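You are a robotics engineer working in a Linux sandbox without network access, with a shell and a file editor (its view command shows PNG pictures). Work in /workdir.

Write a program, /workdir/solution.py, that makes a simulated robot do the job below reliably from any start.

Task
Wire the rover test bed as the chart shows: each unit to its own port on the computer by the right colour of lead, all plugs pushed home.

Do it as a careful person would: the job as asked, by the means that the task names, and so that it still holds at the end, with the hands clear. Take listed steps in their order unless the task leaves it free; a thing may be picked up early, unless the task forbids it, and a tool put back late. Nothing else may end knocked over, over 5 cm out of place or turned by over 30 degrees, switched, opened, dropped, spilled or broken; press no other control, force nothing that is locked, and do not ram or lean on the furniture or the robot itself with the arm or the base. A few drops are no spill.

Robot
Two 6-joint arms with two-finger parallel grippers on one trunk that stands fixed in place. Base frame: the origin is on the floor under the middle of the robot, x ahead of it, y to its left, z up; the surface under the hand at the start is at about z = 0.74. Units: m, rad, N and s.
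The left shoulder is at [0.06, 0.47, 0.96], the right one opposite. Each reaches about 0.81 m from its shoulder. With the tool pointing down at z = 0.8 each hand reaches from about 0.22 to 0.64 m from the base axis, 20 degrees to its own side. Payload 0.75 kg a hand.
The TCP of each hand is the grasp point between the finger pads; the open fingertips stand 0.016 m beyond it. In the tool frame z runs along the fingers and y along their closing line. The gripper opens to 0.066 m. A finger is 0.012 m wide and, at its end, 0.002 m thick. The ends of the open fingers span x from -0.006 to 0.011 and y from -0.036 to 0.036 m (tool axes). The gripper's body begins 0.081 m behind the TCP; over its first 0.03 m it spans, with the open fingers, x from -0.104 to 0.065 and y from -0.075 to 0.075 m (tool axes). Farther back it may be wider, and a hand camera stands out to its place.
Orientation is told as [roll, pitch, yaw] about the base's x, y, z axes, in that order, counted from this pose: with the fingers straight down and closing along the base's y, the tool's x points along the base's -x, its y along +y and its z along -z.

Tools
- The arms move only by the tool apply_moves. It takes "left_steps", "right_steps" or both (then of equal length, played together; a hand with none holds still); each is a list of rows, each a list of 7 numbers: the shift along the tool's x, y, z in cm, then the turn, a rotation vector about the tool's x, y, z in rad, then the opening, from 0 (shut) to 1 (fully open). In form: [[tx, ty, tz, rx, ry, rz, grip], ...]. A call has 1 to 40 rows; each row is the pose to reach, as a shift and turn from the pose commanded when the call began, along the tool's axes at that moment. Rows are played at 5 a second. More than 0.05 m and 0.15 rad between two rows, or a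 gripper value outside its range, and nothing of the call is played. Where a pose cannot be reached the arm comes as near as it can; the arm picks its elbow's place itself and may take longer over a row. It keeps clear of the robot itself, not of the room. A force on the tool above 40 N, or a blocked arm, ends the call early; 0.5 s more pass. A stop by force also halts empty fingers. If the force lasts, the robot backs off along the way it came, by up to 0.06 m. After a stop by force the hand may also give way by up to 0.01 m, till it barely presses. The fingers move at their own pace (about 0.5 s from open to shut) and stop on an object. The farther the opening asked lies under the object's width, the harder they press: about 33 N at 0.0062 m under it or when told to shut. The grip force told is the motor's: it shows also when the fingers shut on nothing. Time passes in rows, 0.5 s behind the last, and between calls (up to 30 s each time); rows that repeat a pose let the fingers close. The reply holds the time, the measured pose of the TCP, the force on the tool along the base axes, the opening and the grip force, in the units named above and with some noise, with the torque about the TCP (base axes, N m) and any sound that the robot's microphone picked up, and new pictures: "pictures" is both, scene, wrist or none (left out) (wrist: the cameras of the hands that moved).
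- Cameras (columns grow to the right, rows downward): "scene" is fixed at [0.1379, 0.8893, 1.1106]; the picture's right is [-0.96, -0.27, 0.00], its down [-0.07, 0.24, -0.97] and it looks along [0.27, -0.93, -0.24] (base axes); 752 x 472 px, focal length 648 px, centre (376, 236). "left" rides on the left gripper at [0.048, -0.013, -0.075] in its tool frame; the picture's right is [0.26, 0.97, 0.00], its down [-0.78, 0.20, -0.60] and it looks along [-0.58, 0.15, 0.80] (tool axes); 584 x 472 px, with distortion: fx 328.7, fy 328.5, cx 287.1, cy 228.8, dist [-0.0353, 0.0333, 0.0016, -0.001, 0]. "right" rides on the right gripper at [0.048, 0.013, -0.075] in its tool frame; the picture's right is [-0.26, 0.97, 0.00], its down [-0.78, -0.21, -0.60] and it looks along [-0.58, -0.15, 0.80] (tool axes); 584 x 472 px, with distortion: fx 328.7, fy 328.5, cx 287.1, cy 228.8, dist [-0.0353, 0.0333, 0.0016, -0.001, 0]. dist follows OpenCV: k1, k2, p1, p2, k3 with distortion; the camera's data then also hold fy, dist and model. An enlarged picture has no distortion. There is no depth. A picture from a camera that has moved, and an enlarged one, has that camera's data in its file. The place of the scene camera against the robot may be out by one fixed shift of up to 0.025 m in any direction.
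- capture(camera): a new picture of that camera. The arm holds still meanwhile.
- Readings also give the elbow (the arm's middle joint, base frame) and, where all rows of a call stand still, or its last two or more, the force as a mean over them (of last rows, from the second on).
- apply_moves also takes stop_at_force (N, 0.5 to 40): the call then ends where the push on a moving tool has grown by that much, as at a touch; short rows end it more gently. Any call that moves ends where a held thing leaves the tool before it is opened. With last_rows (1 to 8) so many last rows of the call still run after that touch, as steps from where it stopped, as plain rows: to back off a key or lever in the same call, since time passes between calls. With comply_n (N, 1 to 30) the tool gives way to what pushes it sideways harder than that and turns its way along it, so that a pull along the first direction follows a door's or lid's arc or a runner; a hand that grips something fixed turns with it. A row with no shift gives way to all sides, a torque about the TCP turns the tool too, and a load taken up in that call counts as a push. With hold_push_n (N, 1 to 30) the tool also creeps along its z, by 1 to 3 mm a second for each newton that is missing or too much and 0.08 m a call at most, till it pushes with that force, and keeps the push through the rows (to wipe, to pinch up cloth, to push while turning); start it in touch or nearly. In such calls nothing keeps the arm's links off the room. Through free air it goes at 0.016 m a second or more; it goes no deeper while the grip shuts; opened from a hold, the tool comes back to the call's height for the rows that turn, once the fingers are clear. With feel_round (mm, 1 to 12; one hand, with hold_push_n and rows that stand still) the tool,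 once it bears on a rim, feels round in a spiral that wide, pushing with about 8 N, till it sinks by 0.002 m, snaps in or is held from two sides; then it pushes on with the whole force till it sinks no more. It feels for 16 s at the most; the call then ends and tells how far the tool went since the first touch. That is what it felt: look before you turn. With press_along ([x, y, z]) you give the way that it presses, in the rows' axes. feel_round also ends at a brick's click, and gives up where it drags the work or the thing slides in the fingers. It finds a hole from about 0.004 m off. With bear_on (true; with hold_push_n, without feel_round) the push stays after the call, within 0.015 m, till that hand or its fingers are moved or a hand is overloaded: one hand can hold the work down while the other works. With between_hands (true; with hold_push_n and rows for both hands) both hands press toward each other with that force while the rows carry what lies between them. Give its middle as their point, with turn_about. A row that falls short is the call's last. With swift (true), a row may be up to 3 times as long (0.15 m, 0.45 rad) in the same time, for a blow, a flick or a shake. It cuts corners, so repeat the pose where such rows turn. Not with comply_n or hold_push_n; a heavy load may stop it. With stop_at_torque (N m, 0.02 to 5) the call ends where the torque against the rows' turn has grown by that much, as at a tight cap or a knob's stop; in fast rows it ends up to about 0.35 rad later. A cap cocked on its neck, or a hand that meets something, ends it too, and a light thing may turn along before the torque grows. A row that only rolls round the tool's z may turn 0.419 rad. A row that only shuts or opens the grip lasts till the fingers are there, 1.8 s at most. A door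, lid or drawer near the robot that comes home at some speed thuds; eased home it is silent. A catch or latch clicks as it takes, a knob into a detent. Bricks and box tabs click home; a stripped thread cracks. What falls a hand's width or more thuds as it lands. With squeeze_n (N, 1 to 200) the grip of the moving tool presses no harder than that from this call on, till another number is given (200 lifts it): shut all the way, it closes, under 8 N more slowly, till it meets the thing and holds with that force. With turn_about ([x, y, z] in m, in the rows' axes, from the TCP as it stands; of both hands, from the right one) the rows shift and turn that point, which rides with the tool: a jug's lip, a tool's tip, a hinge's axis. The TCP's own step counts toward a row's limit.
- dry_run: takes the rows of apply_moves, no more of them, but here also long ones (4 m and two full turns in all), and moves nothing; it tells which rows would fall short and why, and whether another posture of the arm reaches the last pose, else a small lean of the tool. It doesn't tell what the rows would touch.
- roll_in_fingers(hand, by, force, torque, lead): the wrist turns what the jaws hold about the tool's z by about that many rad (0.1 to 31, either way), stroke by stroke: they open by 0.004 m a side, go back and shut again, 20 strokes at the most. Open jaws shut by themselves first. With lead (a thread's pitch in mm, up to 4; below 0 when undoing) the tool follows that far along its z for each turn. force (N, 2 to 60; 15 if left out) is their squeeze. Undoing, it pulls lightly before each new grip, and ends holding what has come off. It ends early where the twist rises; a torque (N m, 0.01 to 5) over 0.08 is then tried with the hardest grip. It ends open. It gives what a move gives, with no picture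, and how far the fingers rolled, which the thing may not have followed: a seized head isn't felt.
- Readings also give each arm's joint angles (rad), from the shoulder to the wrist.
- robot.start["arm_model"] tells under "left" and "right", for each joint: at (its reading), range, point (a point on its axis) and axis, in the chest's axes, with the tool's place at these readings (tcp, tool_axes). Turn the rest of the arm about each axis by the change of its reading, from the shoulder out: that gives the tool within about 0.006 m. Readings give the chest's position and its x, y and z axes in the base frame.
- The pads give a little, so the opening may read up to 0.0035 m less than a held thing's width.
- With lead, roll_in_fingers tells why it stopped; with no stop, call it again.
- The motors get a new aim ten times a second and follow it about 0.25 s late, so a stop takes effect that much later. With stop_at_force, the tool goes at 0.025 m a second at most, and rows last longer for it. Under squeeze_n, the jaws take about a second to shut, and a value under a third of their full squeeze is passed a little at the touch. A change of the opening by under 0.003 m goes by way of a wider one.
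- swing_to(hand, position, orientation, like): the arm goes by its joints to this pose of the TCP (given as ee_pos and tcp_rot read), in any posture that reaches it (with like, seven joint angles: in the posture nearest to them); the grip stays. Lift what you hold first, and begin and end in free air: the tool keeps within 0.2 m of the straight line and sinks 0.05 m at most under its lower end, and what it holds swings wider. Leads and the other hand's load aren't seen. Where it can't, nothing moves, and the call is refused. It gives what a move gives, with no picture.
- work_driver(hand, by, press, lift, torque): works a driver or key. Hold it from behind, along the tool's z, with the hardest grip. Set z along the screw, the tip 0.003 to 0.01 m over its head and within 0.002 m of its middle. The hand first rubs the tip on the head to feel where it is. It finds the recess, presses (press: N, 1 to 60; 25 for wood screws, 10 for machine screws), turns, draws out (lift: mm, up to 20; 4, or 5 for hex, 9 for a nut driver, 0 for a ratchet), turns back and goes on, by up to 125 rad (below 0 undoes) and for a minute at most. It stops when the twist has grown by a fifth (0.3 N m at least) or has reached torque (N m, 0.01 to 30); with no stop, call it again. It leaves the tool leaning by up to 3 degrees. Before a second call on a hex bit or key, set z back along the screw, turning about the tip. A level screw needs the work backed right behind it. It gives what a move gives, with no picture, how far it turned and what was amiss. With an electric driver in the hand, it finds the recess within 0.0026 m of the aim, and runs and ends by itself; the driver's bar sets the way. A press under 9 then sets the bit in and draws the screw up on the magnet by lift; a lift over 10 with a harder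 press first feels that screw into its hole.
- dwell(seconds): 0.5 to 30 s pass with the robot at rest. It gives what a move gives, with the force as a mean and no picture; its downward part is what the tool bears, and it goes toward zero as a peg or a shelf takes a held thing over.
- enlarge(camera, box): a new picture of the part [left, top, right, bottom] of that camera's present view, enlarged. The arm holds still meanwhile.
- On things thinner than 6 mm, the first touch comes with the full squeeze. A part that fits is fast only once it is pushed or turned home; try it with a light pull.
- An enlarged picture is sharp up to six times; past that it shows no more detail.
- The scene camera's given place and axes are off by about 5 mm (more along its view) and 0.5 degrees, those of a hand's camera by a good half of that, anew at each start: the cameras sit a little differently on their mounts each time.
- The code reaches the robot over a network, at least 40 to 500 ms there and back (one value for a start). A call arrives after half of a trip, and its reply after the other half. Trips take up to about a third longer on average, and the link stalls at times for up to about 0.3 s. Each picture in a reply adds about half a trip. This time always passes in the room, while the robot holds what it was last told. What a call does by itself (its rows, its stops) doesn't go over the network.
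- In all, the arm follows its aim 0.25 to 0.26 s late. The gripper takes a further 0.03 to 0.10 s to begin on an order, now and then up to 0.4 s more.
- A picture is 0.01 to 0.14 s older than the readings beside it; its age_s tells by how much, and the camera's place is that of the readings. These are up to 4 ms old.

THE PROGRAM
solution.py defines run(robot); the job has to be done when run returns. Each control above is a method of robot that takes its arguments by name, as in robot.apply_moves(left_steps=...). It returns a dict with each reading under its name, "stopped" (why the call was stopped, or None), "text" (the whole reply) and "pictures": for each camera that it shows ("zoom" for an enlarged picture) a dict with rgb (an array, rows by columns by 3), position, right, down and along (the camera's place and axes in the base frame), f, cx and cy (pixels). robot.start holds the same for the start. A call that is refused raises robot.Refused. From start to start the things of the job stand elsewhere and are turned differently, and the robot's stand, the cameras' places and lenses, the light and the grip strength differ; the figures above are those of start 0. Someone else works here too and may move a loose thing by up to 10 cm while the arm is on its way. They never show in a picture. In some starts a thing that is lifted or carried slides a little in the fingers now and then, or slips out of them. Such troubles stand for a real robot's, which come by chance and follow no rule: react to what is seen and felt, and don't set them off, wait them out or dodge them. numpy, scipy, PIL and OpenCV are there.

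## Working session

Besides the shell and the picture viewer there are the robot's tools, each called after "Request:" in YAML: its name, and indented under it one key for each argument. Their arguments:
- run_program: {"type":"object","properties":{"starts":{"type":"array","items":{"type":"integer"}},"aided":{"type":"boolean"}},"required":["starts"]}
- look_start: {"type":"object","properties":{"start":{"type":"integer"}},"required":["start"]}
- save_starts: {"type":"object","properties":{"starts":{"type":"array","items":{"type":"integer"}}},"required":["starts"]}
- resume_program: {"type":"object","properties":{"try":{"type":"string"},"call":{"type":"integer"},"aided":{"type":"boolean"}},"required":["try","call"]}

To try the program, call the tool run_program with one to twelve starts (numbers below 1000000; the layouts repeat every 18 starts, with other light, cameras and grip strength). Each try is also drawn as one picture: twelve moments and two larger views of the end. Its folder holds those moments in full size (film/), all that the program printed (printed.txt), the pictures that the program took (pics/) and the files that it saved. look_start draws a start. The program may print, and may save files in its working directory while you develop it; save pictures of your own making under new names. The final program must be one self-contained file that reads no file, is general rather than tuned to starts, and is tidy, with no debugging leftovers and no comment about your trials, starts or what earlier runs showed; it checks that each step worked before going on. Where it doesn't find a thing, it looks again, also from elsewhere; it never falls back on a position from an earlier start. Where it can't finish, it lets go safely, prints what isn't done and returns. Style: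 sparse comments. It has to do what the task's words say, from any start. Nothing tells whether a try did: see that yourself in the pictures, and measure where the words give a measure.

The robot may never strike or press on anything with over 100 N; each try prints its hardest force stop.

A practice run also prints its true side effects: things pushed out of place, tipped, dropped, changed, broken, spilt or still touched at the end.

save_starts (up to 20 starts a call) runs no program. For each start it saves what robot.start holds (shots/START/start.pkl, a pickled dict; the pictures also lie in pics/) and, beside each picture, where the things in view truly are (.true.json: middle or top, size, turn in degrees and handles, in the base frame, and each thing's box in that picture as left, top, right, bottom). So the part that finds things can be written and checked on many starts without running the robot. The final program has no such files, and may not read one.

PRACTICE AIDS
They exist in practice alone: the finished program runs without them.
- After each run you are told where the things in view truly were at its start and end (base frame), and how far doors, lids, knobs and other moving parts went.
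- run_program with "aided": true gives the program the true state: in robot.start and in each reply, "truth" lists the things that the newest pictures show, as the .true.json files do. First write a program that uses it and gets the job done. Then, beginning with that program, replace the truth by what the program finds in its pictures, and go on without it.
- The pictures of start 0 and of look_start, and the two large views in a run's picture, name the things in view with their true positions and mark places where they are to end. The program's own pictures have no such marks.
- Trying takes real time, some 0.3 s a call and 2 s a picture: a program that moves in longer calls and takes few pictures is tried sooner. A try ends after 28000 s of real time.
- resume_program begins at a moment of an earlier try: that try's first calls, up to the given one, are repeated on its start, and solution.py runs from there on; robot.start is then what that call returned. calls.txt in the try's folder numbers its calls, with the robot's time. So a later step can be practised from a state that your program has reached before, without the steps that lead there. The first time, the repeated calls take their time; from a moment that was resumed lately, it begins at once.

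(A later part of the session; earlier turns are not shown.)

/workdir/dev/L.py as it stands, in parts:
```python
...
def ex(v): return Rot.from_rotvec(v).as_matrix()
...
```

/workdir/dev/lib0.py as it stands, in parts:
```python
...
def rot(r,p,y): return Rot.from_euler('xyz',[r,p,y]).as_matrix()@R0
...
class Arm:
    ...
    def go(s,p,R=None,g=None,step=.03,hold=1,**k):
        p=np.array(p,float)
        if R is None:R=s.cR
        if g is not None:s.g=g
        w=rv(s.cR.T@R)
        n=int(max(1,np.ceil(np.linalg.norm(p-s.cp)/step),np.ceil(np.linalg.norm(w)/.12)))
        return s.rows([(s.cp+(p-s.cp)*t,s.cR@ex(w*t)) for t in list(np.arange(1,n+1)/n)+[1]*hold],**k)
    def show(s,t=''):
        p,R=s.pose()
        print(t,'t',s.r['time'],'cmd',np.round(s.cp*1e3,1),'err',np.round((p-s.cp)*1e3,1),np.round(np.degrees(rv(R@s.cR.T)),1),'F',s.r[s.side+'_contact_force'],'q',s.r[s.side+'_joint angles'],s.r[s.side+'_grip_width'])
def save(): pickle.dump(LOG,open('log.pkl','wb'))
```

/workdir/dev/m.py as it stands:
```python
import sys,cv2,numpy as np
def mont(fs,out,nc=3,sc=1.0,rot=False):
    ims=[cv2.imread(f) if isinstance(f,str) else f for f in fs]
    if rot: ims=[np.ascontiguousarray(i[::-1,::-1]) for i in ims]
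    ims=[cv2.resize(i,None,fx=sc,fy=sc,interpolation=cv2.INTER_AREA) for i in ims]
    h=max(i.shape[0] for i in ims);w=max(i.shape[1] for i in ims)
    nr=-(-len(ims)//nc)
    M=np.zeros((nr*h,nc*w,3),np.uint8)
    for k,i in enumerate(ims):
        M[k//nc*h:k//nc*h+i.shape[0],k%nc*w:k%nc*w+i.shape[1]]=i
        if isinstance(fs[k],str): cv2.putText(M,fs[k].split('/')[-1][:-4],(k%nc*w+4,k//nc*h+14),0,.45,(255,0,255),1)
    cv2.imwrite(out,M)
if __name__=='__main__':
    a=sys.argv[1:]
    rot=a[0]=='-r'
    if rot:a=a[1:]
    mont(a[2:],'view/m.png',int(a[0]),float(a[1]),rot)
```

```bash
cd /workdir; cat > dev/an2.py <<'E'
import json,numpy as np
np.set_printoptions(precision=1,suppress=True,linewidth=200)
def ray(k,u,v):
    c=json.load(open(f'runs/002_start12/pics/00{k}_zoom.json'))
    u=(u-677*((k-1)%2))/.9;v=(v-425*((k-1)//2))/.9
    return np.array(c['position']),np.array(c['along'])+np.array(c['right'])*(u-c['cx'])/c['f']+np.array(c['down'])*(v-c['cy'])/c['f']
B=[(2,788,227),(2,925,291),(2,972,311),(2,1128,384),(1,99,207),(1,537,407),(3,92,625),(3,296,720),(3,368,752)]
P=[]
for b in B:
    o,d=ray(*b);P.append(o+d*(.744-o[2])/d[2])
P=np.array(P);c=(P[4]+P[5])/2;y=P[0]-P[-1];y/=np.linalg.norm(y);x=np.cross(y,[0,0,1]);print(c*1e3,np.degrees(np.arctan2(x[1],x[0])),(P-c)@x*1e3,(P-c)@y*1e3)
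for n,b in dict(c1=(1,160,165),c2=(1,258,208),c3=(1,362,254),c4=(1,472,302),ctl=(1,107,58),ctr=(1,562,244),bat=(2,851,196),cam=(2,1047,284),btl=(2,785,97),btr=(2,924,153),catl=(2,973,175),catr=(2,1135,241),mot=(3,200,609),rad=(3,501,742),mtl=(3,113,494),mtr=(3,326,581),rtl=(3,403,614),rtr=(3,652,718)).items():
    o,d=ray(*b);p=o+d*((c-o)@x)/(d@x);print(n,np.array([(p-c)@y,p[2]-.74])*1e3)
E
python3 dev/an2.py
cat dev/lib0.py > solution.py; cat >> solution.py <<'E'
def run(robot):
    d=np.radians
    a=Arm(robot,'left');b=Arm(robot,'right')
    b.go([.33,-.3,1.0],rot(0,0,0))
    for arm,ys in((a,[.30,.255,.21,.16,.115,.08,.045,0.0]),(b,[.115,.08,.045,0,-.05,-.095,-.14])):
        s=arm.side
        arm.go([.38,ys[0],.9],rot(0,d(-20),0),pictures='wrist')
        for y in ys:
            arm.go([.44+.06*(y-.1),y,.815],rot(0,d(-25),0),pictures='wrist');arm.show()
            robot.enlarge(camera=s,box=[140,60,444,306])
        for y in ys[::-1]:
            arm.go([.40+.06*(y-.1),y,.87],rot(0,d(0),d(10)),pictures='wrist');arm.show()
            robot.enlarge(camera=s,box=[140,60,444,306])
        sg=1 if s=='left' else -1
        arm.go([.36,.42*sg,.86],rot(0,d(10),0),pictures='wrist')
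        for g in(1,.75,.5,.25,0,1):
            arm.go(arm.cp,g=g,hold=3,pictures='wrist');arm.show()
            robot.enlarge(camera=s,box=[140,60,444,306])
        arm.go([.33,.45*sg,1.0],rot(0,0,0))
    save()
E
```

```text
[497.2  69.6 744. ] 0.3641095859068633 [ 1.   0.3  1.4  0.6 -0.5  0.5  1.   0.3  1. ] [ 339.6  252.3  225.3  137.4   98.5  -98.5 -137.3 -225.2 -253.3]
c1 [70.6 33.7]
c2 [24.3 33.8]
c3 [-22.1  33.7]
c4 [-68.4  33.9]
ctl [99.1 69.1]
ctr [-99.   70.3]
bat [297.3  33.9]
cam [181.9  33.1]
btl [338.4  67.8]
btr [252.7  68.7]
catl [224.3  67.9]
catr [136.3  68.6]
mot [-180.3   33.4]
rad [-296.9   33.3]
mtl [-137.2   67. ]
mtr [-224.8   67.7]
rtl [-254.    67.4]
rtr [-340.1   67.3]
```

Request:
run_program:
  starts: [0]
  aided: true

```text
start 0: the program ran to its end; ended at 79 s after 91 calls; force stops 0; side effects: none; picture: runs/004_start0/film.png
truly, at the start (base frame, m): blue lead middle [0.254, -0.024, 0.746]; blue plug middle [0.343, 0.059, 0.747], turned -80.0 degrees; blue plug middle [0.367, -0.069, 0.747], turned -79.0 degrees; red lead middle [0.314, 0.267, 0.743]; red plug middle [0.426, 0.31, 0.747], turned -102.0 degrees; red plug middle [0.399, 0.183, 0.747], turned -102.0 degrees; green lead middle [0.324, -0.081, 0.743]; green plug middle [0.431, -0.028, 0.747], turned -97.0 degrees; green plug middle [0.416, -0.157, 0.747], turned -97.0 degrees; yellow lead middle [0.261, 0.072, 0.743]; yellow plug middle [0.358, 0.142, 0.747], turned -87.0 degrees; yellow plug middle [0.364, 0.012, 0.747], turned -87.0 degrees
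truly, at the end (base frame, m): blue lead middle [0.254, -0.024, 0.746]; blue plug middle [0.343, 0.059, 0.747], turned -80.0 degrees; blue plug middle [0.367, -0.069, 0.747], turned -79.0 degrees; red lead middle [0.314, 0.267, 0.743]; red plug middle [0.426, 0.31, 0.747], turned -102.0 degrees; red plug middle [0.399, 0.183, 0.747], turned -102.0 degrees; green lead middle [0.324, -0.081, 0.743]; green plug middle [0.431, -0.028, 0.747], turned -97.0 degrees; green plug middle [0.416, -0.157, 0.747], turned -97.0 degrees; yellow lead middle [0.261, 0.072, 0.743]; yellow plug middle [0.358, 0.142, 0.747], turned -87.0 degrees; yellow plug middle [0.364, 0.012, 0.747], turned -87.0 degrees
   0. 815.] err [-24.6 -54.6  15.9] [-0.4  4.1  0.2] F [3.6, 7.7, -2.4] q [0.983, 0.679, 0.0, 1.372, -0.382, 0.923, 1.183] 0.0659
 t 50.6 cmd [431. -50. 815.] err [-24.4 -54.1  18.9] [ 0.   4.1 -0.2] F [3.7, 6.0, -1.9] q [0.927, 0.548, 0.0, 1.602, -0.407, 0.808, 1.185] 0.0659
 t 52.0 cmd [428.3 -95.  815. ] err [-23.9 -53.2  19.8] [ 0.3  4.1 -0.3] F [3.2, 5.6, -2.7] q [0.866, 0.449, 0.0, 1.778, -0.424, 0.716, 1.166] 0.0659
 t 53.2 cmd [ 425.6 -140.   815. ] err [-24.  -52.8  20.8] [ 0.4  4.  -0.2] F [3.7, 4.1, -2.5] q [0.796, 0.358, 0.0, 1.934, -0.44, 0.632, 1.129] 0.0659
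 t 55.0 cmd [ 385.6 -140.   870. ] err [-23.1 -55.4  22.2] [0.3 4.2 0.2] F [-2.0, -0.9, -1.9] q [0.712, 0.319, 0.0, 1.717, 0.056, 1.157, 0.508] 0.0659
 t 56.3 cmd [388.3 -95.  870. ] err [-18.2 -58.3  27.9] [0.8 3.6 0. ] F [-4.3, -4.1, -0.5] q [0.771, 0.407, 0.0, 1.557, 0.058, 1.215, 0.574] 0.0659
 t 57.5 cmd [391. -50. 870.] err [-18.2 -57.8  28. ] [0.6 3.7 0. ] F [-4.1, -5.4, -0.5] q [0.836, 0.518, 0.0, 1.37, 0.058, 1.288, 0.641] 0.0659
 t 58.9 cmd [394.   0. 870.] err [-17.8 -57.3  27.5] [0.7 3.6 0.2] F [-5.0, -7.1, -0.3] q [0.895, 0.667, 0.0, 1.114, 0.058, 1.395, 0.705] 0.0659
 t 60.2 cmd [396.7  45.  870. ] err [-17.8 -56.2  28.8] [0.6 3.7 0.2] F [-6.9, -9.6, -1.3] q [0.942, 0.852, 0.0, 0.77, 0.058, 1.552, 0.763] 0.0659
 t 61.3 cmd [398.8  80.  870. ] err [-17.6 -63.4  27.5] [0.3 3.6 0.2] F [-2.1, -5.5, -0.1] q [0.969, 1.101, 0.0, 0.288, 0.058, 1.784, 0.803] 0.0659
 t 62.2 cmd [400.9 115.  870. ] err [-19.4 -97.5  28.4] [0.4 3.5 0.1] F [-2.4, -4.6, 0.2] q [0.969, 1.11, 0.0, 0.269, 0.058, 1.792, 0.803] 0.0659
 t 68.3 cmd [ 360. -420.  860.] err [-22.  -91.7  23.3] [ 1.7  3.1 -0.1] F [-2.1, 0.9, 0.4] q [-0.147, 0.084, 0.0, 2.115, -0.003, 1.175, -0.148] 0.0659
 t 70.0 cmd [ 360. -420.  860.] err [-22.1 -92.6  23.3] [1.6 3.2 0.1] F [-1.1, 1.1, 0.1] q [-0.147, 0.084, 0.0, 2.115, -0.007, 1.175, -0.147] 0.0499
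 t 71.7 cmd [ 360. -420.  860.] err [-22.3 -92.6  23.3] [1.7 3.2 0.2] F [-2.2, 0.4, 0.0] q [-0.147, 0.084, 0.0, 2.115, -0.007, 1.176, -0.15] 0.0331
 t 73.4 cmd [ 360. -420.  860.] err [-22.4 -92.6  23.3] [1.7 3.3 0.3] F [-2.8, 0.1, 1.4] q [-0.147, 0.084, 0.0, 2.115, -0.007, 1.176, -0.154] 0.0172
 t 75.1 cmd [ 360. -420.  860.] err [-22.4 -92.8  23.3] [1.6 3.3 0.1] F [-1.4, 0.6, 0.6] q [-0.147, 0.084, 0.0, 2.115, -0.009, 1.178, -0.148] 0.0
 t 77.0 cmd [ 360. -420.  860.] err [-21.7 -92.9  22.4] [1.6 3.2 0.2] F [2.0, -0.2, 0.4] q [-0.147, 0.087, 0.0, 2.115, -0.007, 1.171, -0.15] 0.0659
```

```bash
cd /workdir; R=runs/004_start0/pics; python3 - <<'E'
import pickle
L=pickle.load(open('/workdir/runs/004_start0/log.pkl','rb'))
ks=set(L[0]['r'])
for i,l in enumerate(L):
    x={k:v for k,v in l['r'].items() if k not in ks and 'allow' not in k and k!='truth'}
    if x or l['r']['stopped']: print(i,x,l['r']['stopped'])
E
python3 dev/m.py -r 3 .85 $R/003_left.png $R/004_zoom.png $R/010_zoom.png $R/011_left.png $R/012_zoom.png $R/016_zoom.png $R/036_left.png $R/043_zoom.png $R/045_zoom.png
```

```text
19 {'left_mean force': [4.55, -1.19, -1.77], 'right_mean force': [1.58, 1.37, 0.04]} None
20 {'left_mean force': [3.38, -1.03, -1.92], 'right_mean force': [1.18, 1.06, -0.04]} None
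21 {'left_mean force': [3.13, -0.86, -1.63], 'right_mean force': [1.24, 1.23, 0.01]} None
22 {'left_mean force': [4.51, -0.82, -1.73], 'right_mean force': [1.29, 1.04, 0.02]} None
23 {'left_mean force': [2.85, -0.64, -1.86], 'right_mean force': [1.18, 1.12, -0.02]} None
24 {'left_mean force': [3.22, -0.6, -1.58], 'right_mean force': [0.89, 1.01, 0.03]} None
26 {'right hand out of reach, approached as far as the arm can': 'row 14 (row 14: the arm is stretched; short by 0.027 m and 0.017 rad)'} None
27 {'right hand out of reach, approached as far as the arm can': 'row 4 (row 4: joint 2 at its end (1 is at the shoulder); short by 0.018 m and 0.017 rad)'} None
39 {'right hand out of reach, approached as far as the arm can': 'row 2 (row 2: the arm is stretched; short by 0.007 m and 0.0 rad)'} None
40 {'right hand out of reach, approached as far as the arm can': 'row 1 (row 1: the arm is stretched; short by 0.017 m and 0.0 rad)'} None
42 {'left_mean force': [1.21, -0.38, -0.67], 'right_mean force': [-1.96, 0.91, 0.87]} None
43 {'left_mean force': [1.17, -0.21, -0.66], 'right_mean force': [-1.43, 0.58, 0.98]} None
44 {'left_mean force': [1.17, -0.07, -0.47], 'right_mean force': [-1.87, 0.65, 0.41]} None
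45 {'left_mean force': [0.98, -0.36, -0.34], 'right_mean force': [-2.17, 0.76, 0.55]} None
46 {'left_mean force': [0.87, -0.46, -0.48], 'right_mean force': [-2.33, 0.38, 0.87]} None
47 {'left_mean force': [1.13, -0.36, -0.6], 'right_mean force': [-0.17, 0.22, 0.57]} None[ WARN:0@0.010] global loadsave.cpp:275 findDecoder imread_('runs/004_start0/pics/003_left.png'): can't open/read file: check file path/integrity
[ WARN:0@0.010] global loadsave.cpp:275 findDecoder imread_('runs/004_start0/pics/004_zoom.png'): can't open/read file: check file path/integrity
[ WARN:0@0.010] global loadsave.cpp:275 findDecoder imread_('runs/004_start0/pics/010_zoom.png'): can't open/read file: check file path/integrity
[ WARN:0@0.010] global loadsave.cpp:275 findDecoder imread_('runs/004_start0/pics/011_left.png'): can't open/read file: check file path/integrity
[ WARN:0@0.038] global loadsave.cpp:275 findDecoder imread_('runs/004_start0/pics/036_left.png'): can't open/read file: check file path/integrity
[ WARN:0@0.038] global loadsave.cpp:275 findDecoder imread_('runs/004_start0/pics/043_zoom.png'): can't open/read file: check file path/integrity
[ WARN:0@0.038] global loadsave.cpp:275 findDecoder imread_('runs/004_start0/pics/045_zoom.png'): can't open/read file: check file path/integrity
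Traceback (most recent call last):
  File "/workdir/dev/m.py", line 17, in <module>
    mont(a[2:],'view/m.png',int(a[0]),float(a[1]),rot)
    ~~~~^^^^^^^^^^^^^^^^^^^^^^^^^^^^^^^^^^^^^^^^^^^^^^
  File "/workdir/dev/m.py", line 4, in mont
    if rot: ims=[np.ascontiguousarray(i[::-1,::-1]) for i in ims]
                                      ~^^^^^^^^^^^
TypeError: 'NoneType' object is not subscriptable
```

View /workdir/view/m.png

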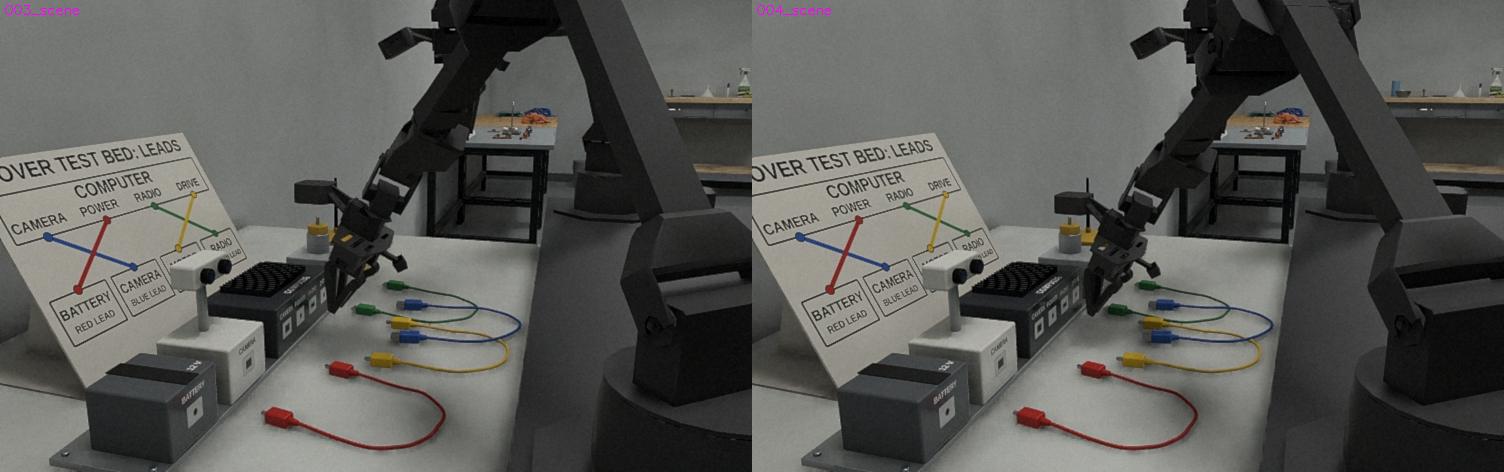

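```bash
cd /workdir; R=runs/004_start0/pics; ls $R/*.png | sed 's/.*\///;s/.png//' | tr '\n' ' '; python3 dev/m.py -r 3 .85 $R/002_left.png $R/003_zoom.png $R/009_zoom.png $R/010_left.png $R/011_zoom.png $R/015_zoom.png $R/035_left.png $R/042_zoom.png $R/044_zoom.png
```

```text
000_left 000_right 000_scene 002_left 004_left 005_zoom 006_left 007_zoom 008_left 009_zoom 010_left 012_zoom 013_left 014_zoom 015_left 016_zoom 017_left 018_zoom 019_left 021_zoom 022_left 023_zoom 024_left 025_zoom 026_left 027_zoom 028_left 030_zoom 031_left 032_zoom 033_left 034_zoom 035_left 036_zoom 037_left 039_zoom 040_left 041_left 042_zoom 043_left 044_zoom 046_left 047_zoom 048_left 049_zoom 050_left 052_zoom 053_left 054_zoom 056_right 058_right 059_zoom 060_right 061_zoom 062_right 063_zoom 064_right 066_zoom 067_right 068_zoom 069_right 070_zoom 071_right 072_zoom 073_right 075_zoom 076_right 077_zoom 078_right 079_zoom 080_right 081_zoom 082_right 084_zoom 085_right 086_zoom 087_right 088_zoom 089_right 091_right 092_zoom 093_right 094_zoom 095_right 096_zoom 097_right 099_zoom 100_right 101_zoom 102_right 103_zoom [ WARN:0@0.019] global loadsave.cpp:275 findDecoder imread_('runs/004_start0/pics/003_zoom.png'): can't open/read file: check file path/integrity
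[ WARN:0@0.038] global loadsave.cpp:275 findDecoder imread_('runs/004_start0/pics/011_zoom.png'): can't open/read file: check file path/integrity
[ WARN:0@0.038] global loadsave.cpp:275 findDecoder imread_('runs/004_start0/pics/015_zoom.png'): can't open/read file: check file path/integrity
Traceback (most recent call last):
  File "/workdir/dev/m.py", line 17, in <module>
    mont(a[2:],'view/m.png',int(a[0]),float(a[1]),rot)
    ~~~~^^^^^^^^^^^^^^^^^^^^^^^^^^^^^^^^^^^^^^^^^^^^^^
  File "/workdir/dev/m.py", line 4, in mont
    if rot: ims=[np.ascontiguousarray(i[::-1,::-1]) for i in ims]
                                      ~^^^^^^^^^^^
TypeError: 'NoneType' object is not subscriptable
```

View /workdir/view/m.png

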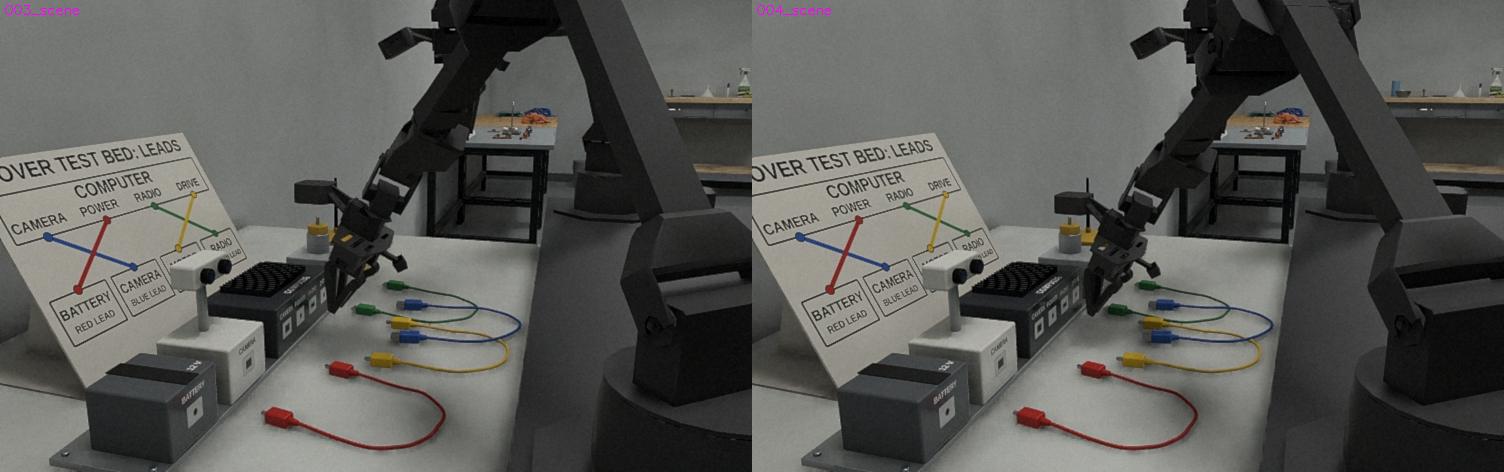

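```bash
cd /workdir; cat > dev/p.py <<'E'
import sys,glob,os
from m import *
a=sys.argv[1:]
if os.path.exists('view/m.png'):os.remove('view/m.png')
run=glob.glob(f'runs/{int(a[0]):03d}_*')[0]
ims=[]
for n in a[3:]:
    cam='*'
    if not n.isdigit(): n,cam=n[:-1],{'s':'scene','l':'left','r':'right'}[n[-1]]
    for f in sorted(glob.glob(f'{run}/pics/{int(n):03d}_{cam}.png')):
        i=cv2.imread(f)
        if 'scene' not in f:i=np.ascontiguousarray(i[::-1,::-1])
        cv2.putText(i,f.split('/')[-1][:-4],(4,16),0,.55,(255,0,255),1);ims.append(i)
mont(ims,'view/m.png',int(a[1]),float(a[2]))
E
python3 dev/p.py 4 3 .85 4 5 12 13 14 18 40 47 49; cat runs/004_start0/pics/005_zoom.json
```

```text
{"position": [0.3736, 0.2878, 0.863], "right": [-0.2248, 0.9684, -0.1075], "down": [0.4592, 0.2026, 0.8649], "along": [0.8594, 0.1451, -0.4903], "f": 624.4, "cx": 281.9, "cy": 326.2, "age_s": 0.028}
```

View /workdir/view/m.png

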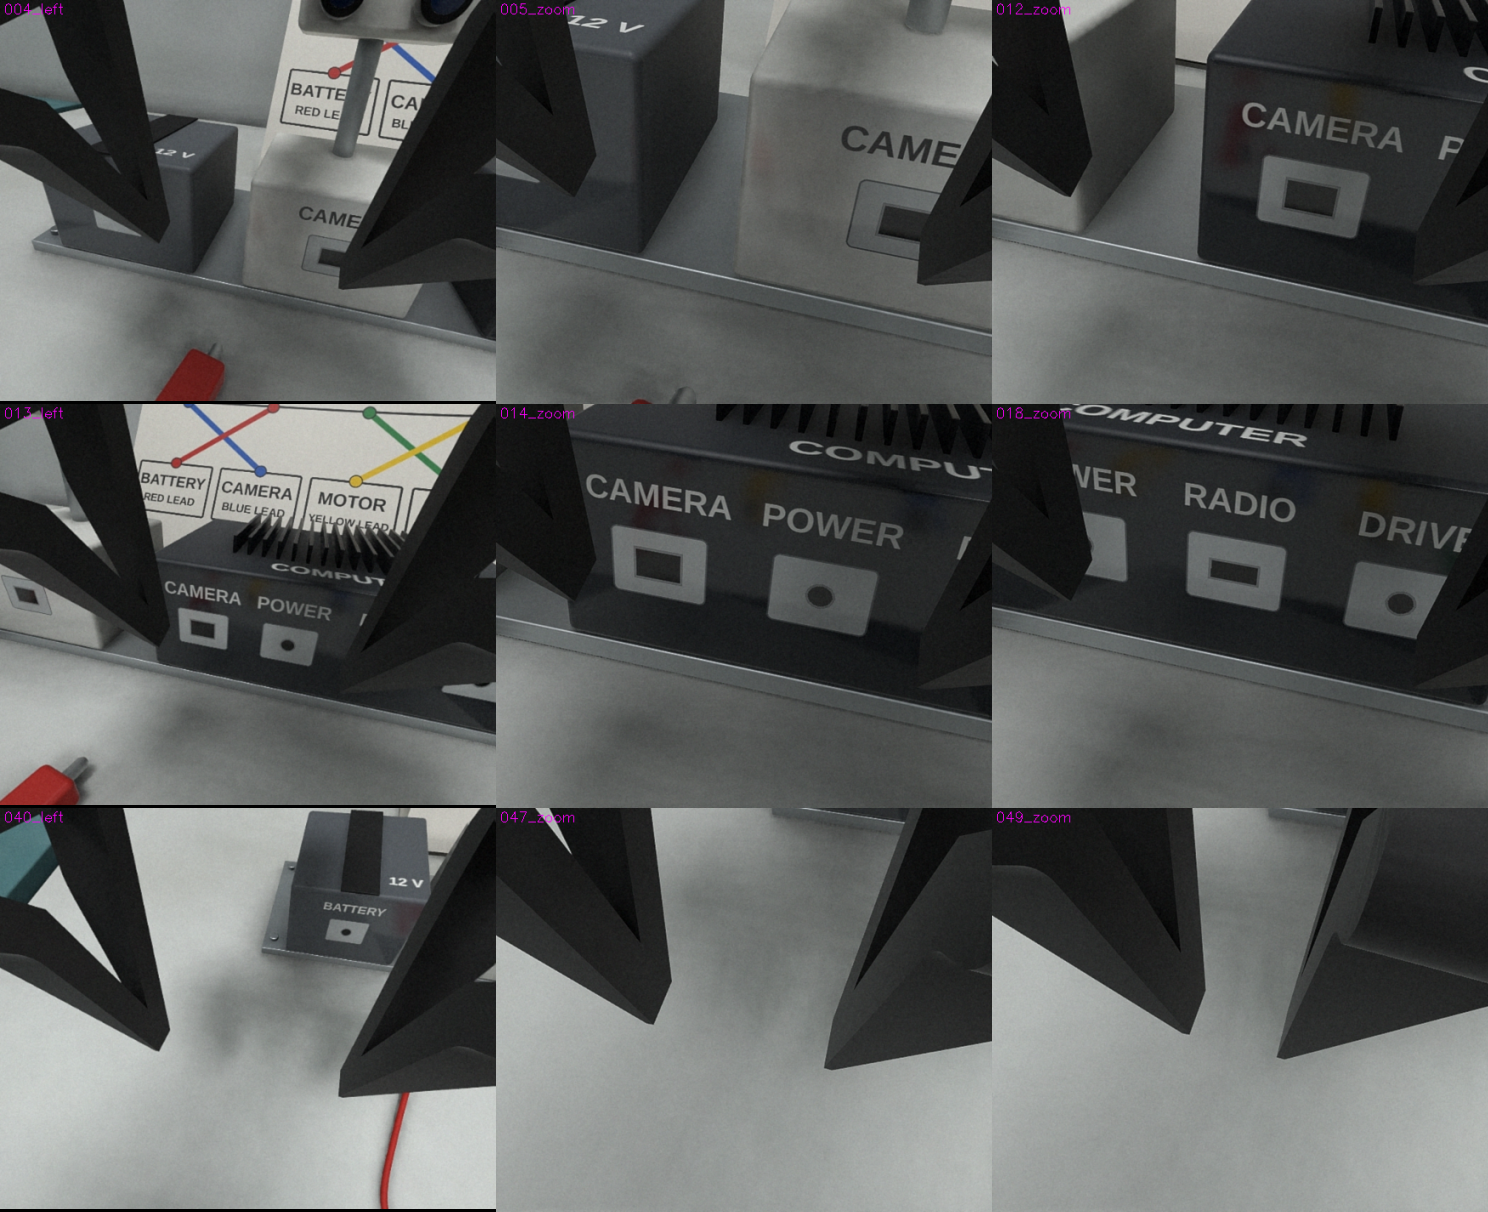

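```bash
cd /workdir; cat > dev/an3.py <<'E'
from L import *
import json
from scipy.optimize import least_squares
np.set_printoptions(precision=2,suppress=True,linewidth=200)
f='runs/004_start0/pics/014_zoom'
c=json.load(open(f+'.json'));im=cv2.imread(f+'.png');H,W=im.shape[:2]
pts=np.array([(611.5,525),(707,538),(706,604.5),(615,587),(771,553.5),(879,567),(867,637),(767,618.5),(819.5,596),(659,566.5)])
pts=(pts-[496,404])/.85;pts=np.array([W-1,H-1])-pts
K=np.array([[c['f'],0,c['cx']],[0,c['f'],c['cy']],[0,0,1]])
def X(w,h):
    return np.array([(0,y+a*w,34+b*h) for y in(69,23) for a,b in((1,1),(-1,1),(-1,-1),(1,-1))]+[(0,23,34),(0,69,34)])
Rc=np.array([c['right'],c['down'],c['along']]).T
def pr(p,X):
    x=(X-p[:3])@(ex(p[3:6])@Rc)@K.T;return x[:,:2]/x[:,2:]
r=least_squares(lambda p:(pr(p,X(*p[6:]))-pts).ravel(),[-150,20,120,0,0,0,14,11])
print(r.x,np.degrees(r.x[3:6]),r.fun.std())
ys,zs=np.meshgrid(np.arange(110,-20,-.1),np.arange(75,-10,-.1))
u=pr(r.x,np.c_[0*ys.ravel(),ys.ravel(),zs.ravel()]).reshape(*ys.shape,2).astype('f4')
o=cv2.remap(im,u,None,cv2.INTER_CUBIC);o=(255*(o/160.).clip(0,1)**.6).astype('u1')
for y in range(110,-20,-10):cv2.putText(o,f'|{y}',((110-y)*10,15),0,.4,(0,255,255))
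for z in range(70,-10,-10):cv2.putText(o,f'_{z}',(0,(75-z)*10),0,.4,(0,255,255))
cv2.imwrite('view/m.png',o)
E
python3 dev/an3.py
```

```text
[-121.9    14.85  109.55    0.06   -0.05    0.02   13.99   10.53] [ 3.48 -2.85  1.32] 1.3493107534464448
```

View /workdir/view/m.png

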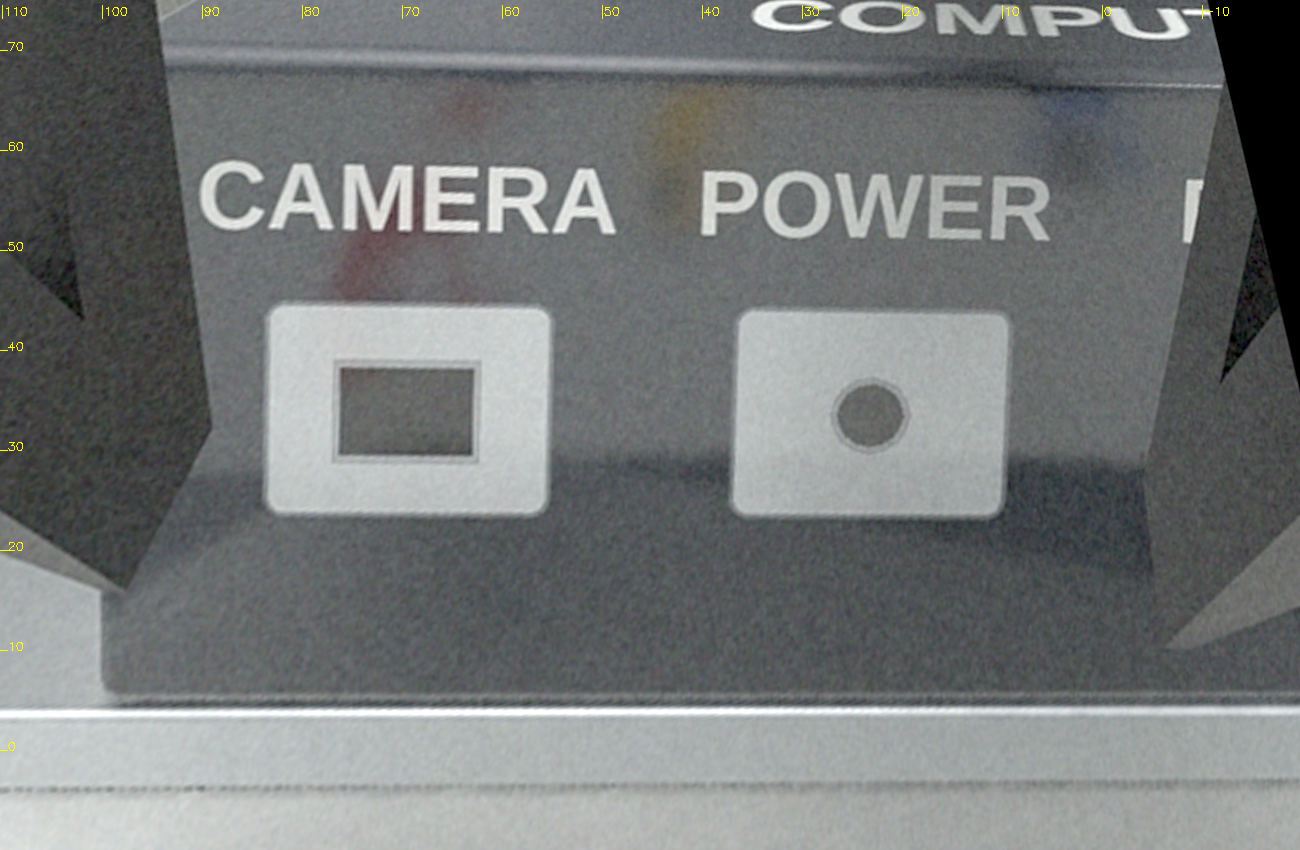

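```bash
cd /workdir; cat > dev/an4.py <<'E'
from L import *
import json
from m import mont
ims=[]
for n,s in((41,'left'),(46,'left'),(48,'left'),(91,'right'),(95,'right'),(97,'right')):
    f=f'runs/004_start0/pics/{n:03d}_{s}'
    c=json.load(open(f+'.json'));im=cv2.imread(f+'.png')
    K=np.array([[c['f'],0,c['cx']],[0,c['fy'],c['cy']],[0,0,1]])
    im=cv2.undistort(im,K,np.array(c['dist']))
    m=(cv2.GaussianBlur(im,(0,0),.7).max(2)<95).astype('u1')
    o=(255*(im/255.)**.5).astype('u1')
    for cn in cv2.findContours(m,cv2.RETR_EXTERNAL,cv2.CHAIN_APPROX_NONE)[0]:
        if cv2.contourArea(cn)>3000:
            p=cv2.approxPolyDP(cn,1.5,True)[:,0];p=p[(p[:,1]<330)|(p[:,1]>465)]
            print(n,p.tolist())
            for x in p:cv2.circle(o,tuple(x),2,(0,0,255),-1)
    ims.append(o)
mont(ims,'view/m.png',3,.8)
E
python3 dev/an4.py
```

```text
41 [[397, 186], [385, 209], [385, 215], [440, 471], [583, 471], [583, 283], [414, 193]]
41 [[183, 132], [113, 135], [111, 131], [107, 136], [0, 144], [0, 268], [13, 270], [10, 269], [14, 267], [21, 270], [17, 271], [14, 276], [0, 287], [0, 471], [66, 471], [27, 470], [21, 468], [133, 467], [169, 470], [213, 468], [218, 466], [254, 324], [258, 324], [257, 320], [259, 317], [266, 318], [263, 314], [256, 314], [251, 306], [235, 302], [238, 300], [274, 305], [274, 302], [265, 300], [255, 294], [238, 290], [233, 284], [221, 285], [211, 289], [202, 288], [200, 290], [177, 287], [189, 293], [227, 299], [226, 302], [127, 287], [118, 291], [119, 285], [182, 163]]
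46 [[349, 173], [337, 202], [370, 471], [583, 471], [583, 293], [551, 289], [535, 282], [509, 265]]
46 [[240, 145], [112, 168], [105, 167], [108, 146], [104, 150], [100, 167], [97, 170], [54, 180], [0, 167], [0, 471], [127, 471], [130, 466], [132, 469], [143, 471], [169, 471], [171, 467], [216, 470], [218, 468], [273, 312], [248, 307], [247, 305], [274, 307], [274, 303], [268, 298], [260, 297], [258, 291], [246, 290], [237, 281], [238, 278], [236, 276], [238, 273], [235, 272], [240, 267], [237, 264], [232, 266], [231, 263], [234, 259], [231, 258], [227, 260], [231, 268], [229, 271], [228, 268], [221, 266], [222, 269], [215, 272], [218, 273], [212, 282], [207, 279], [207, 283], [202, 285], [199, 283], [205, 280], [201, 279], [201, 274], [218, 233], [218, 227], [237, 176], [242, 148]]
48 [[324, 167], [314, 193], [334, 471], [583, 471], [583, 289], [506, 279], [353, 183]]
48 [[268, 152], [261, 152], [112, 192], [108, 190], [105, 183], [103, 168], [106, 143], [101, 166], [99, 167], [99, 185], [96, 187], [51, 176], [36, 176], [23, 179], [0, 191], [0, 471], [174, 471], [177, 466], [217, 467], [256, 329], [258, 328], [254, 327], [262, 326], [261, 323], [256, 321], [257, 318], [260, 316], [267, 321], [265, 325], [269, 322], [267, 314], [244, 304], [246, 302], [273, 306], [274, 304], [267, 298], [264, 299], [252, 291], [239, 288], [235, 281], [237, 264], [262, 182]]
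91 [[391, 129], [392, 161], [578, 466], [575, 469], [521, 471], [583, 471], [583, 296], [539, 257], [541, 255], [583, 253], [583, 144]]
91 [[23, 0], [31, 10], [29, 15], [46, 35], [54, 32], [51, 29], [50, 22], [56, 18], [60, 25], [59, 27], [62, 28], [61, 30], [70, 34], [68, 37], [69, 46], [73, 48], [77, 46], [78, 51], [88, 55], [84, 58], [86, 68], [90, 74], [93, 74], [93, 77], [97, 76], [102, 81], [104, 98], [101, 99], [100, 109], [104, 114], [101, 117], [98, 115], [93, 125], [97, 135], [92, 135], [87, 140], [88, 142], [81, 145], [80, 148], [76, 147], [79, 152], [75, 156], [74, 154], [70, 156], [69, 152], [65, 149], [67, 155], [65, 157], [61, 156], [63, 154], [61, 152], [56, 154], [55, 151], [52, 153], [49, 151], [45, 154], [39, 153], [36, 150], [30, 154], [27, 160], [22, 160], [21, 166], [19, 161], [14, 166], [15, 160], [11, 165], [8, 163], [8, 160], [3, 159], [0, 163], [0, 471], [142, 471], [182, 326], [223, 320], [230, 317], [246, 316], [248, 314], [253, 316], [266, 311], [286, 310], [285, 300], [201, 0], [26, 0], [25, 2]]
95 [[335, 143], [338, 168], [463, 471], [583, 471], [583, 158], [515, 176], [466, 165]]
95 [[64, 0], [61, 2], [64, 5], [67, 3], [72, 5], [70, 7], [73, 11], [71, 16], [74, 15], [78, 24], [83, 26], [85, 29], [84, 33], [88, 30], [91, 31], [89, 37], [84, 36], [80, 39], [83, 42], [81, 44], [83, 45], [87, 40], [90, 41], [89, 46], [95, 47], [96, 51], [101, 54], [98, 58], [103, 59], [103, 63], [109, 73], [108, 78], [112, 80], [111, 84], [114, 82], [118, 84], [118, 95], [122, 95], [120, 96], [117, 108], [121, 108], [123, 112], [117, 112], [116, 114], [122, 115], [117, 122], [126, 129], [123, 131], [128, 141], [120, 140], [122, 143], [118, 144], [117, 152], [113, 151], [114, 148], [107, 155], [106, 160], [109, 168], [107, 171], [104, 168], [100, 170], [95, 168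], [93, 175], [90, 177], [84, 174], [84, 177], [81, 178], [76, 174], [70, 178], [66, 177], [64, 180], [60, 176], [65, 175], [61, 172], [62, 170], [57, 175], [50, 175], [44, 172], [40, 174], [43, 178], [42, 185], [20, 186], [19, 189], [15, 189], [10, 195], [4, 194], [2, 197], [0, 193], [0, 204], [5, 207], [8, 200], [13, 210], [10, 217], [0, 213], [0, 471], [210, 471], [228, 318], [282, 307], [286, 308], [286, 303], [203, 0]]
97 [[310, 149], [308, 151], [318, 191], [407, 470], [583, 471], [583, 205], [564, 186], [536, 172], [516, 171], [457, 187], [434, 179]]
97 [[32, 0], [34, 7], [42, 12], [41, 14], [39, 13], [39, 18], [43, 20], [42, 25], [46, 33], [49, 35], [53, 31], [51, 21], [57, 18], [62, 25], [61, 29], [64, 27], [65, 32], [69, 33], [72, 37], [72, 45], [81, 47], [88, 53], [86, 56], [87, 66], [93, 72], [98, 71], [99, 73], [96, 75], [100, 78], [104, 77], [106, 82], [105, 88], [102, 91], [106, 94], [110, 107], [107, 108], [105, 105], [102, 105], [101, 109], [105, 115], [102, 118], [98, 117], [96, 119], [98, 121], [94, 126], [97, 129], [94, 133], [96, 137], [87, 142], [83, 140], [80, 144], [84, 142], [85, 148], [80, 147], [77, 149], [75, 155], [70, 152], [64, 158], [61, 154], [58, 155], [53, 148], [54, 151], [51, 154], [47, 153], [45, 155], [39, 153], [40, 150], [42, 151], [38, 150], [30, 154], [31, 157], [26, 163], [19, 161], [17, 166], [12, 164], [5, 167], [3, 164], [8, 162], [4, 160], [4, 163], [0, 164], [0, 471], [245, 471], [257, 314], [266, 313], [268, 310], [286, 310], [286, 305], [262, 218], [263, 187], [255, 165], [248, 164], [204, 0]]
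```

View /workdir/view/m.png

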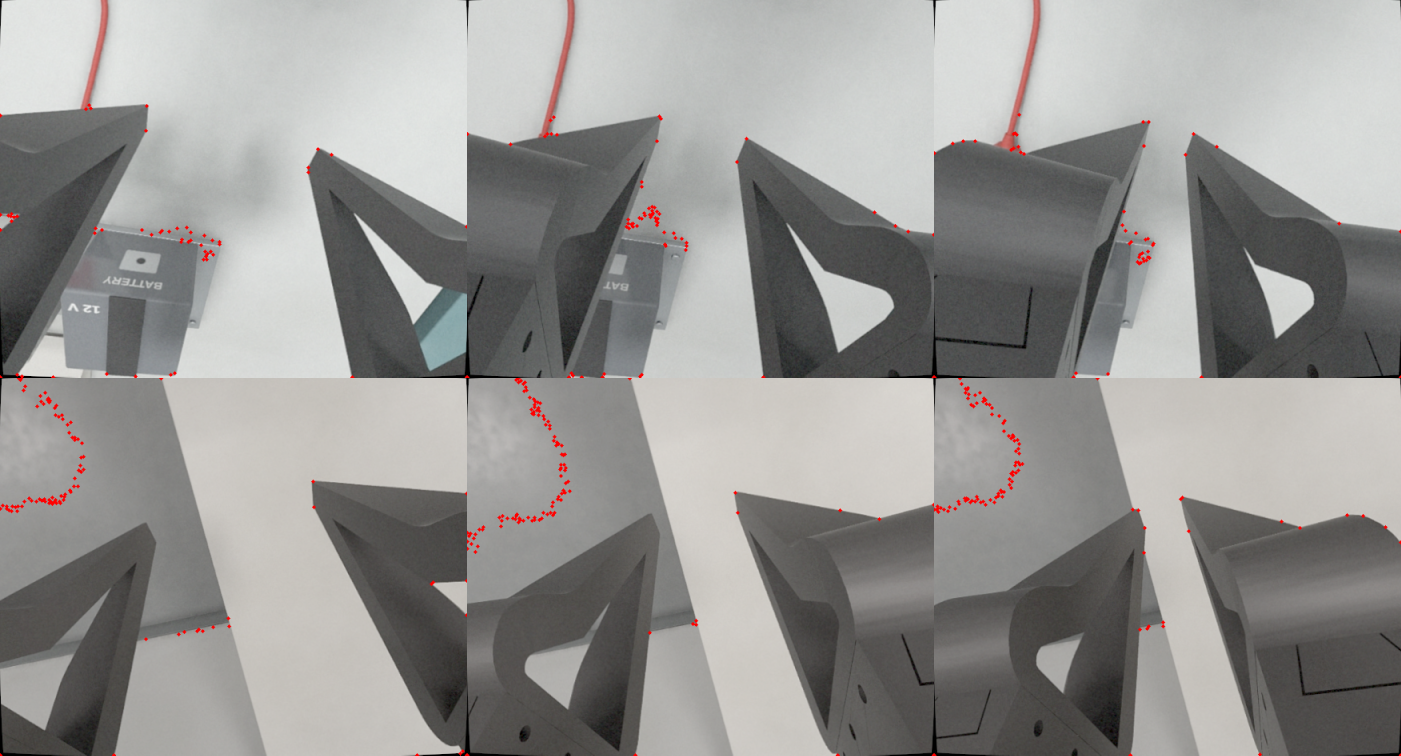

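```bash
cd /workdir; cat > dev/an5.py <<'E'
from L import *
from scipy.optimize import least_squares
np.set_printoptions(precision=3,suppress=True,linewidth=200)
st=pickle.load(open('shots/0/start.pkl','rb'))
M={}
for k in (0,1,2):
  st=pickle.load(open(f'shots/{k}/start.pkl','rb'))
  for s in('left','right'):
    c=st['pictures'][s];R=rot(*st[s+'_tcp_rot']);Rc=np.array([c['right'],c['down'],c['along']]).T
    m=(R.T@Rc,R.T@(c['position']-st[s+'_ee_pos'])*1e3);print(m[0].T.ravel(),m[1],c['f'],c['cx'],c['dist'])
    if k==0:M[s]=m
# side,width,sign,A,B,front pt,rear pts
D=[('left',65.9,1,(397,186),(384.5,212),(440,471),[(414,193),(583,283)]),('left',65.9,-1,(183.5,131.5),(182,163),(119,285),[(113,135),(0,144)]),
('left',33.1,1,(349,173),(337,201),(370,471),[(509,265)]),('left',33.1,-1,(242,145.5),(237,176),(218,229),[(112,168)]),
('left',17.2,1,(324,167),(314,194),(334,471),[(353,183),(506,279)]),('left',17.2,-1,(268.5,152),(262,182),(237,264),[(112,192)]),
('right',65.9,1,(391,129),(392,161),(578,466),[(583,144)]),('right',33.1,1,(334.5,143),(338.5,172),(463,471),[(515,176),(466,165)]),('right',17.2,1,(308,149.5),(314,180),(407,470),[(457,187),(434,179)])]
def pr(s,t,X):
    x=(np.array(X)-M[s][1]-t)@M[s][0];return x[:2]/x[2]*328.6+[287.1,228.8]
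def ld(a,b,p):
    d=(b-a)/np.linalg.norm(b-a);e=np.array(p)-a;return d[0]*e[1]-d[1]*e[0]
def res(p):
    a,k1,k0,th,k2,k3,y0=p[:7];o=[]
    for s,w,g,A,B,F,Rr in D:
        t=p[7:10] if s=='left' else p[10:13]
        P=lambda x,y,z:pr(s,t,(x,g*(w/2+y+y0),z))
        o+=list(P(a,0,16)-A)+list(P(-a,0,16)-B)+[ld(P(-a,0,16),P(-a-50*k1,50*k0,-34),F)]+[ld(P(a,th,16),P(a+50*k2,th+50*k3,-34),r) for r in Rr]
    return o
r=least_squares(res,[6,.3,0,2,.3,.3,0]+[0]*6);print(r.x,np.std(r.fun))
E
python3 dev/an5.py
```

```text
[ 0.256  0.967 -0.    -0.775  0.205 -0.597 -0.577  0.153  0.802] [ 48.848 -10.954 -74.637] 328.7 287.1 [-0.035  0.033  0.002 -0.001  0.   ]
[-0.256  0.967  0.    -0.775 -0.205 -0.597 -0.577 -0.153  0.802] [ 49.521  12.679 -74.542] 328.7 287.1 [-0.035  0.033  0.002 -0.001  0.   ]
[ 0.257  0.966  0.    -0.775  0.206 -0.597 -0.577  0.153  0.802] [ 50.063 -12.586 -74.406] 328.7 287.1 [-0.035  0.033  0.002 -0.001  0.   ]
[-0.256  0.967 -0.    -0.775 -0.206 -0.597 -0.577 -0.153  0.802] [ 48.346  11.598 -74.62 ] 328.7 287.1 [-0.035  0.033  0.002 -0.001  0.   ]
[ 0.255  0.967 -0.    -0.776  0.204 -0.597 -0.577  0.153  0.802] [ 48.809 -11.476 -74.63 ] 328.7 287.1 [-0.035  0.033  0.002 -0.001  0.   ]
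[-0.254  0.967 -0.    -0.776 -0.204 -0.596 -0.577 -0.152  0.803] [ 49.058  12.449 -74.825] 328.7 287.1 [-0.035  0.033  0.002 -0.001  0.   ]
[ 4.941  0.346  0.115  1.169  0.203  0.443 -0.552 -4.631 -2.332  0.829 -6.453 -0.346  2.442] 1.9072607051320702
```

```bash
cd /workdir; cat > dev/an6.py <<'E'
from L import *
from m import mont
np.set_printoptions(precision=1,suppress=True,linewidth=200)
o=[]
for s in('left','right'):
  A=[];T=[]
  for k in range(18):
    st=pickle.load(open(f'shots/{k}/start.pkl','rb'))
    c=st['pictures'][s];R=rot(*st[s+'_tcp_rot'])
    T.append(R.T@(c['position']-st[s+'_ee_pos'])*1e3)
    A.append(cv2.GaussianBlur(c['rgb'],(0,0),1).max(2)<55)
  print(np.mean(T,0),np.std(T,0))
  o.append(cv2.cvtColor((np.mean(A,0)*255).astype('u1'),cv2.COLOR_GRAY2BGR))
mont(o,'view/m.png',2,1)
E
python3 dev/an6.py
```

```text
[ 48.3 -13.  -74.7] [1.2 1.1 0.2]
[ 48.1  12.5 -74.7] [0.7 0.7 0.2]
```

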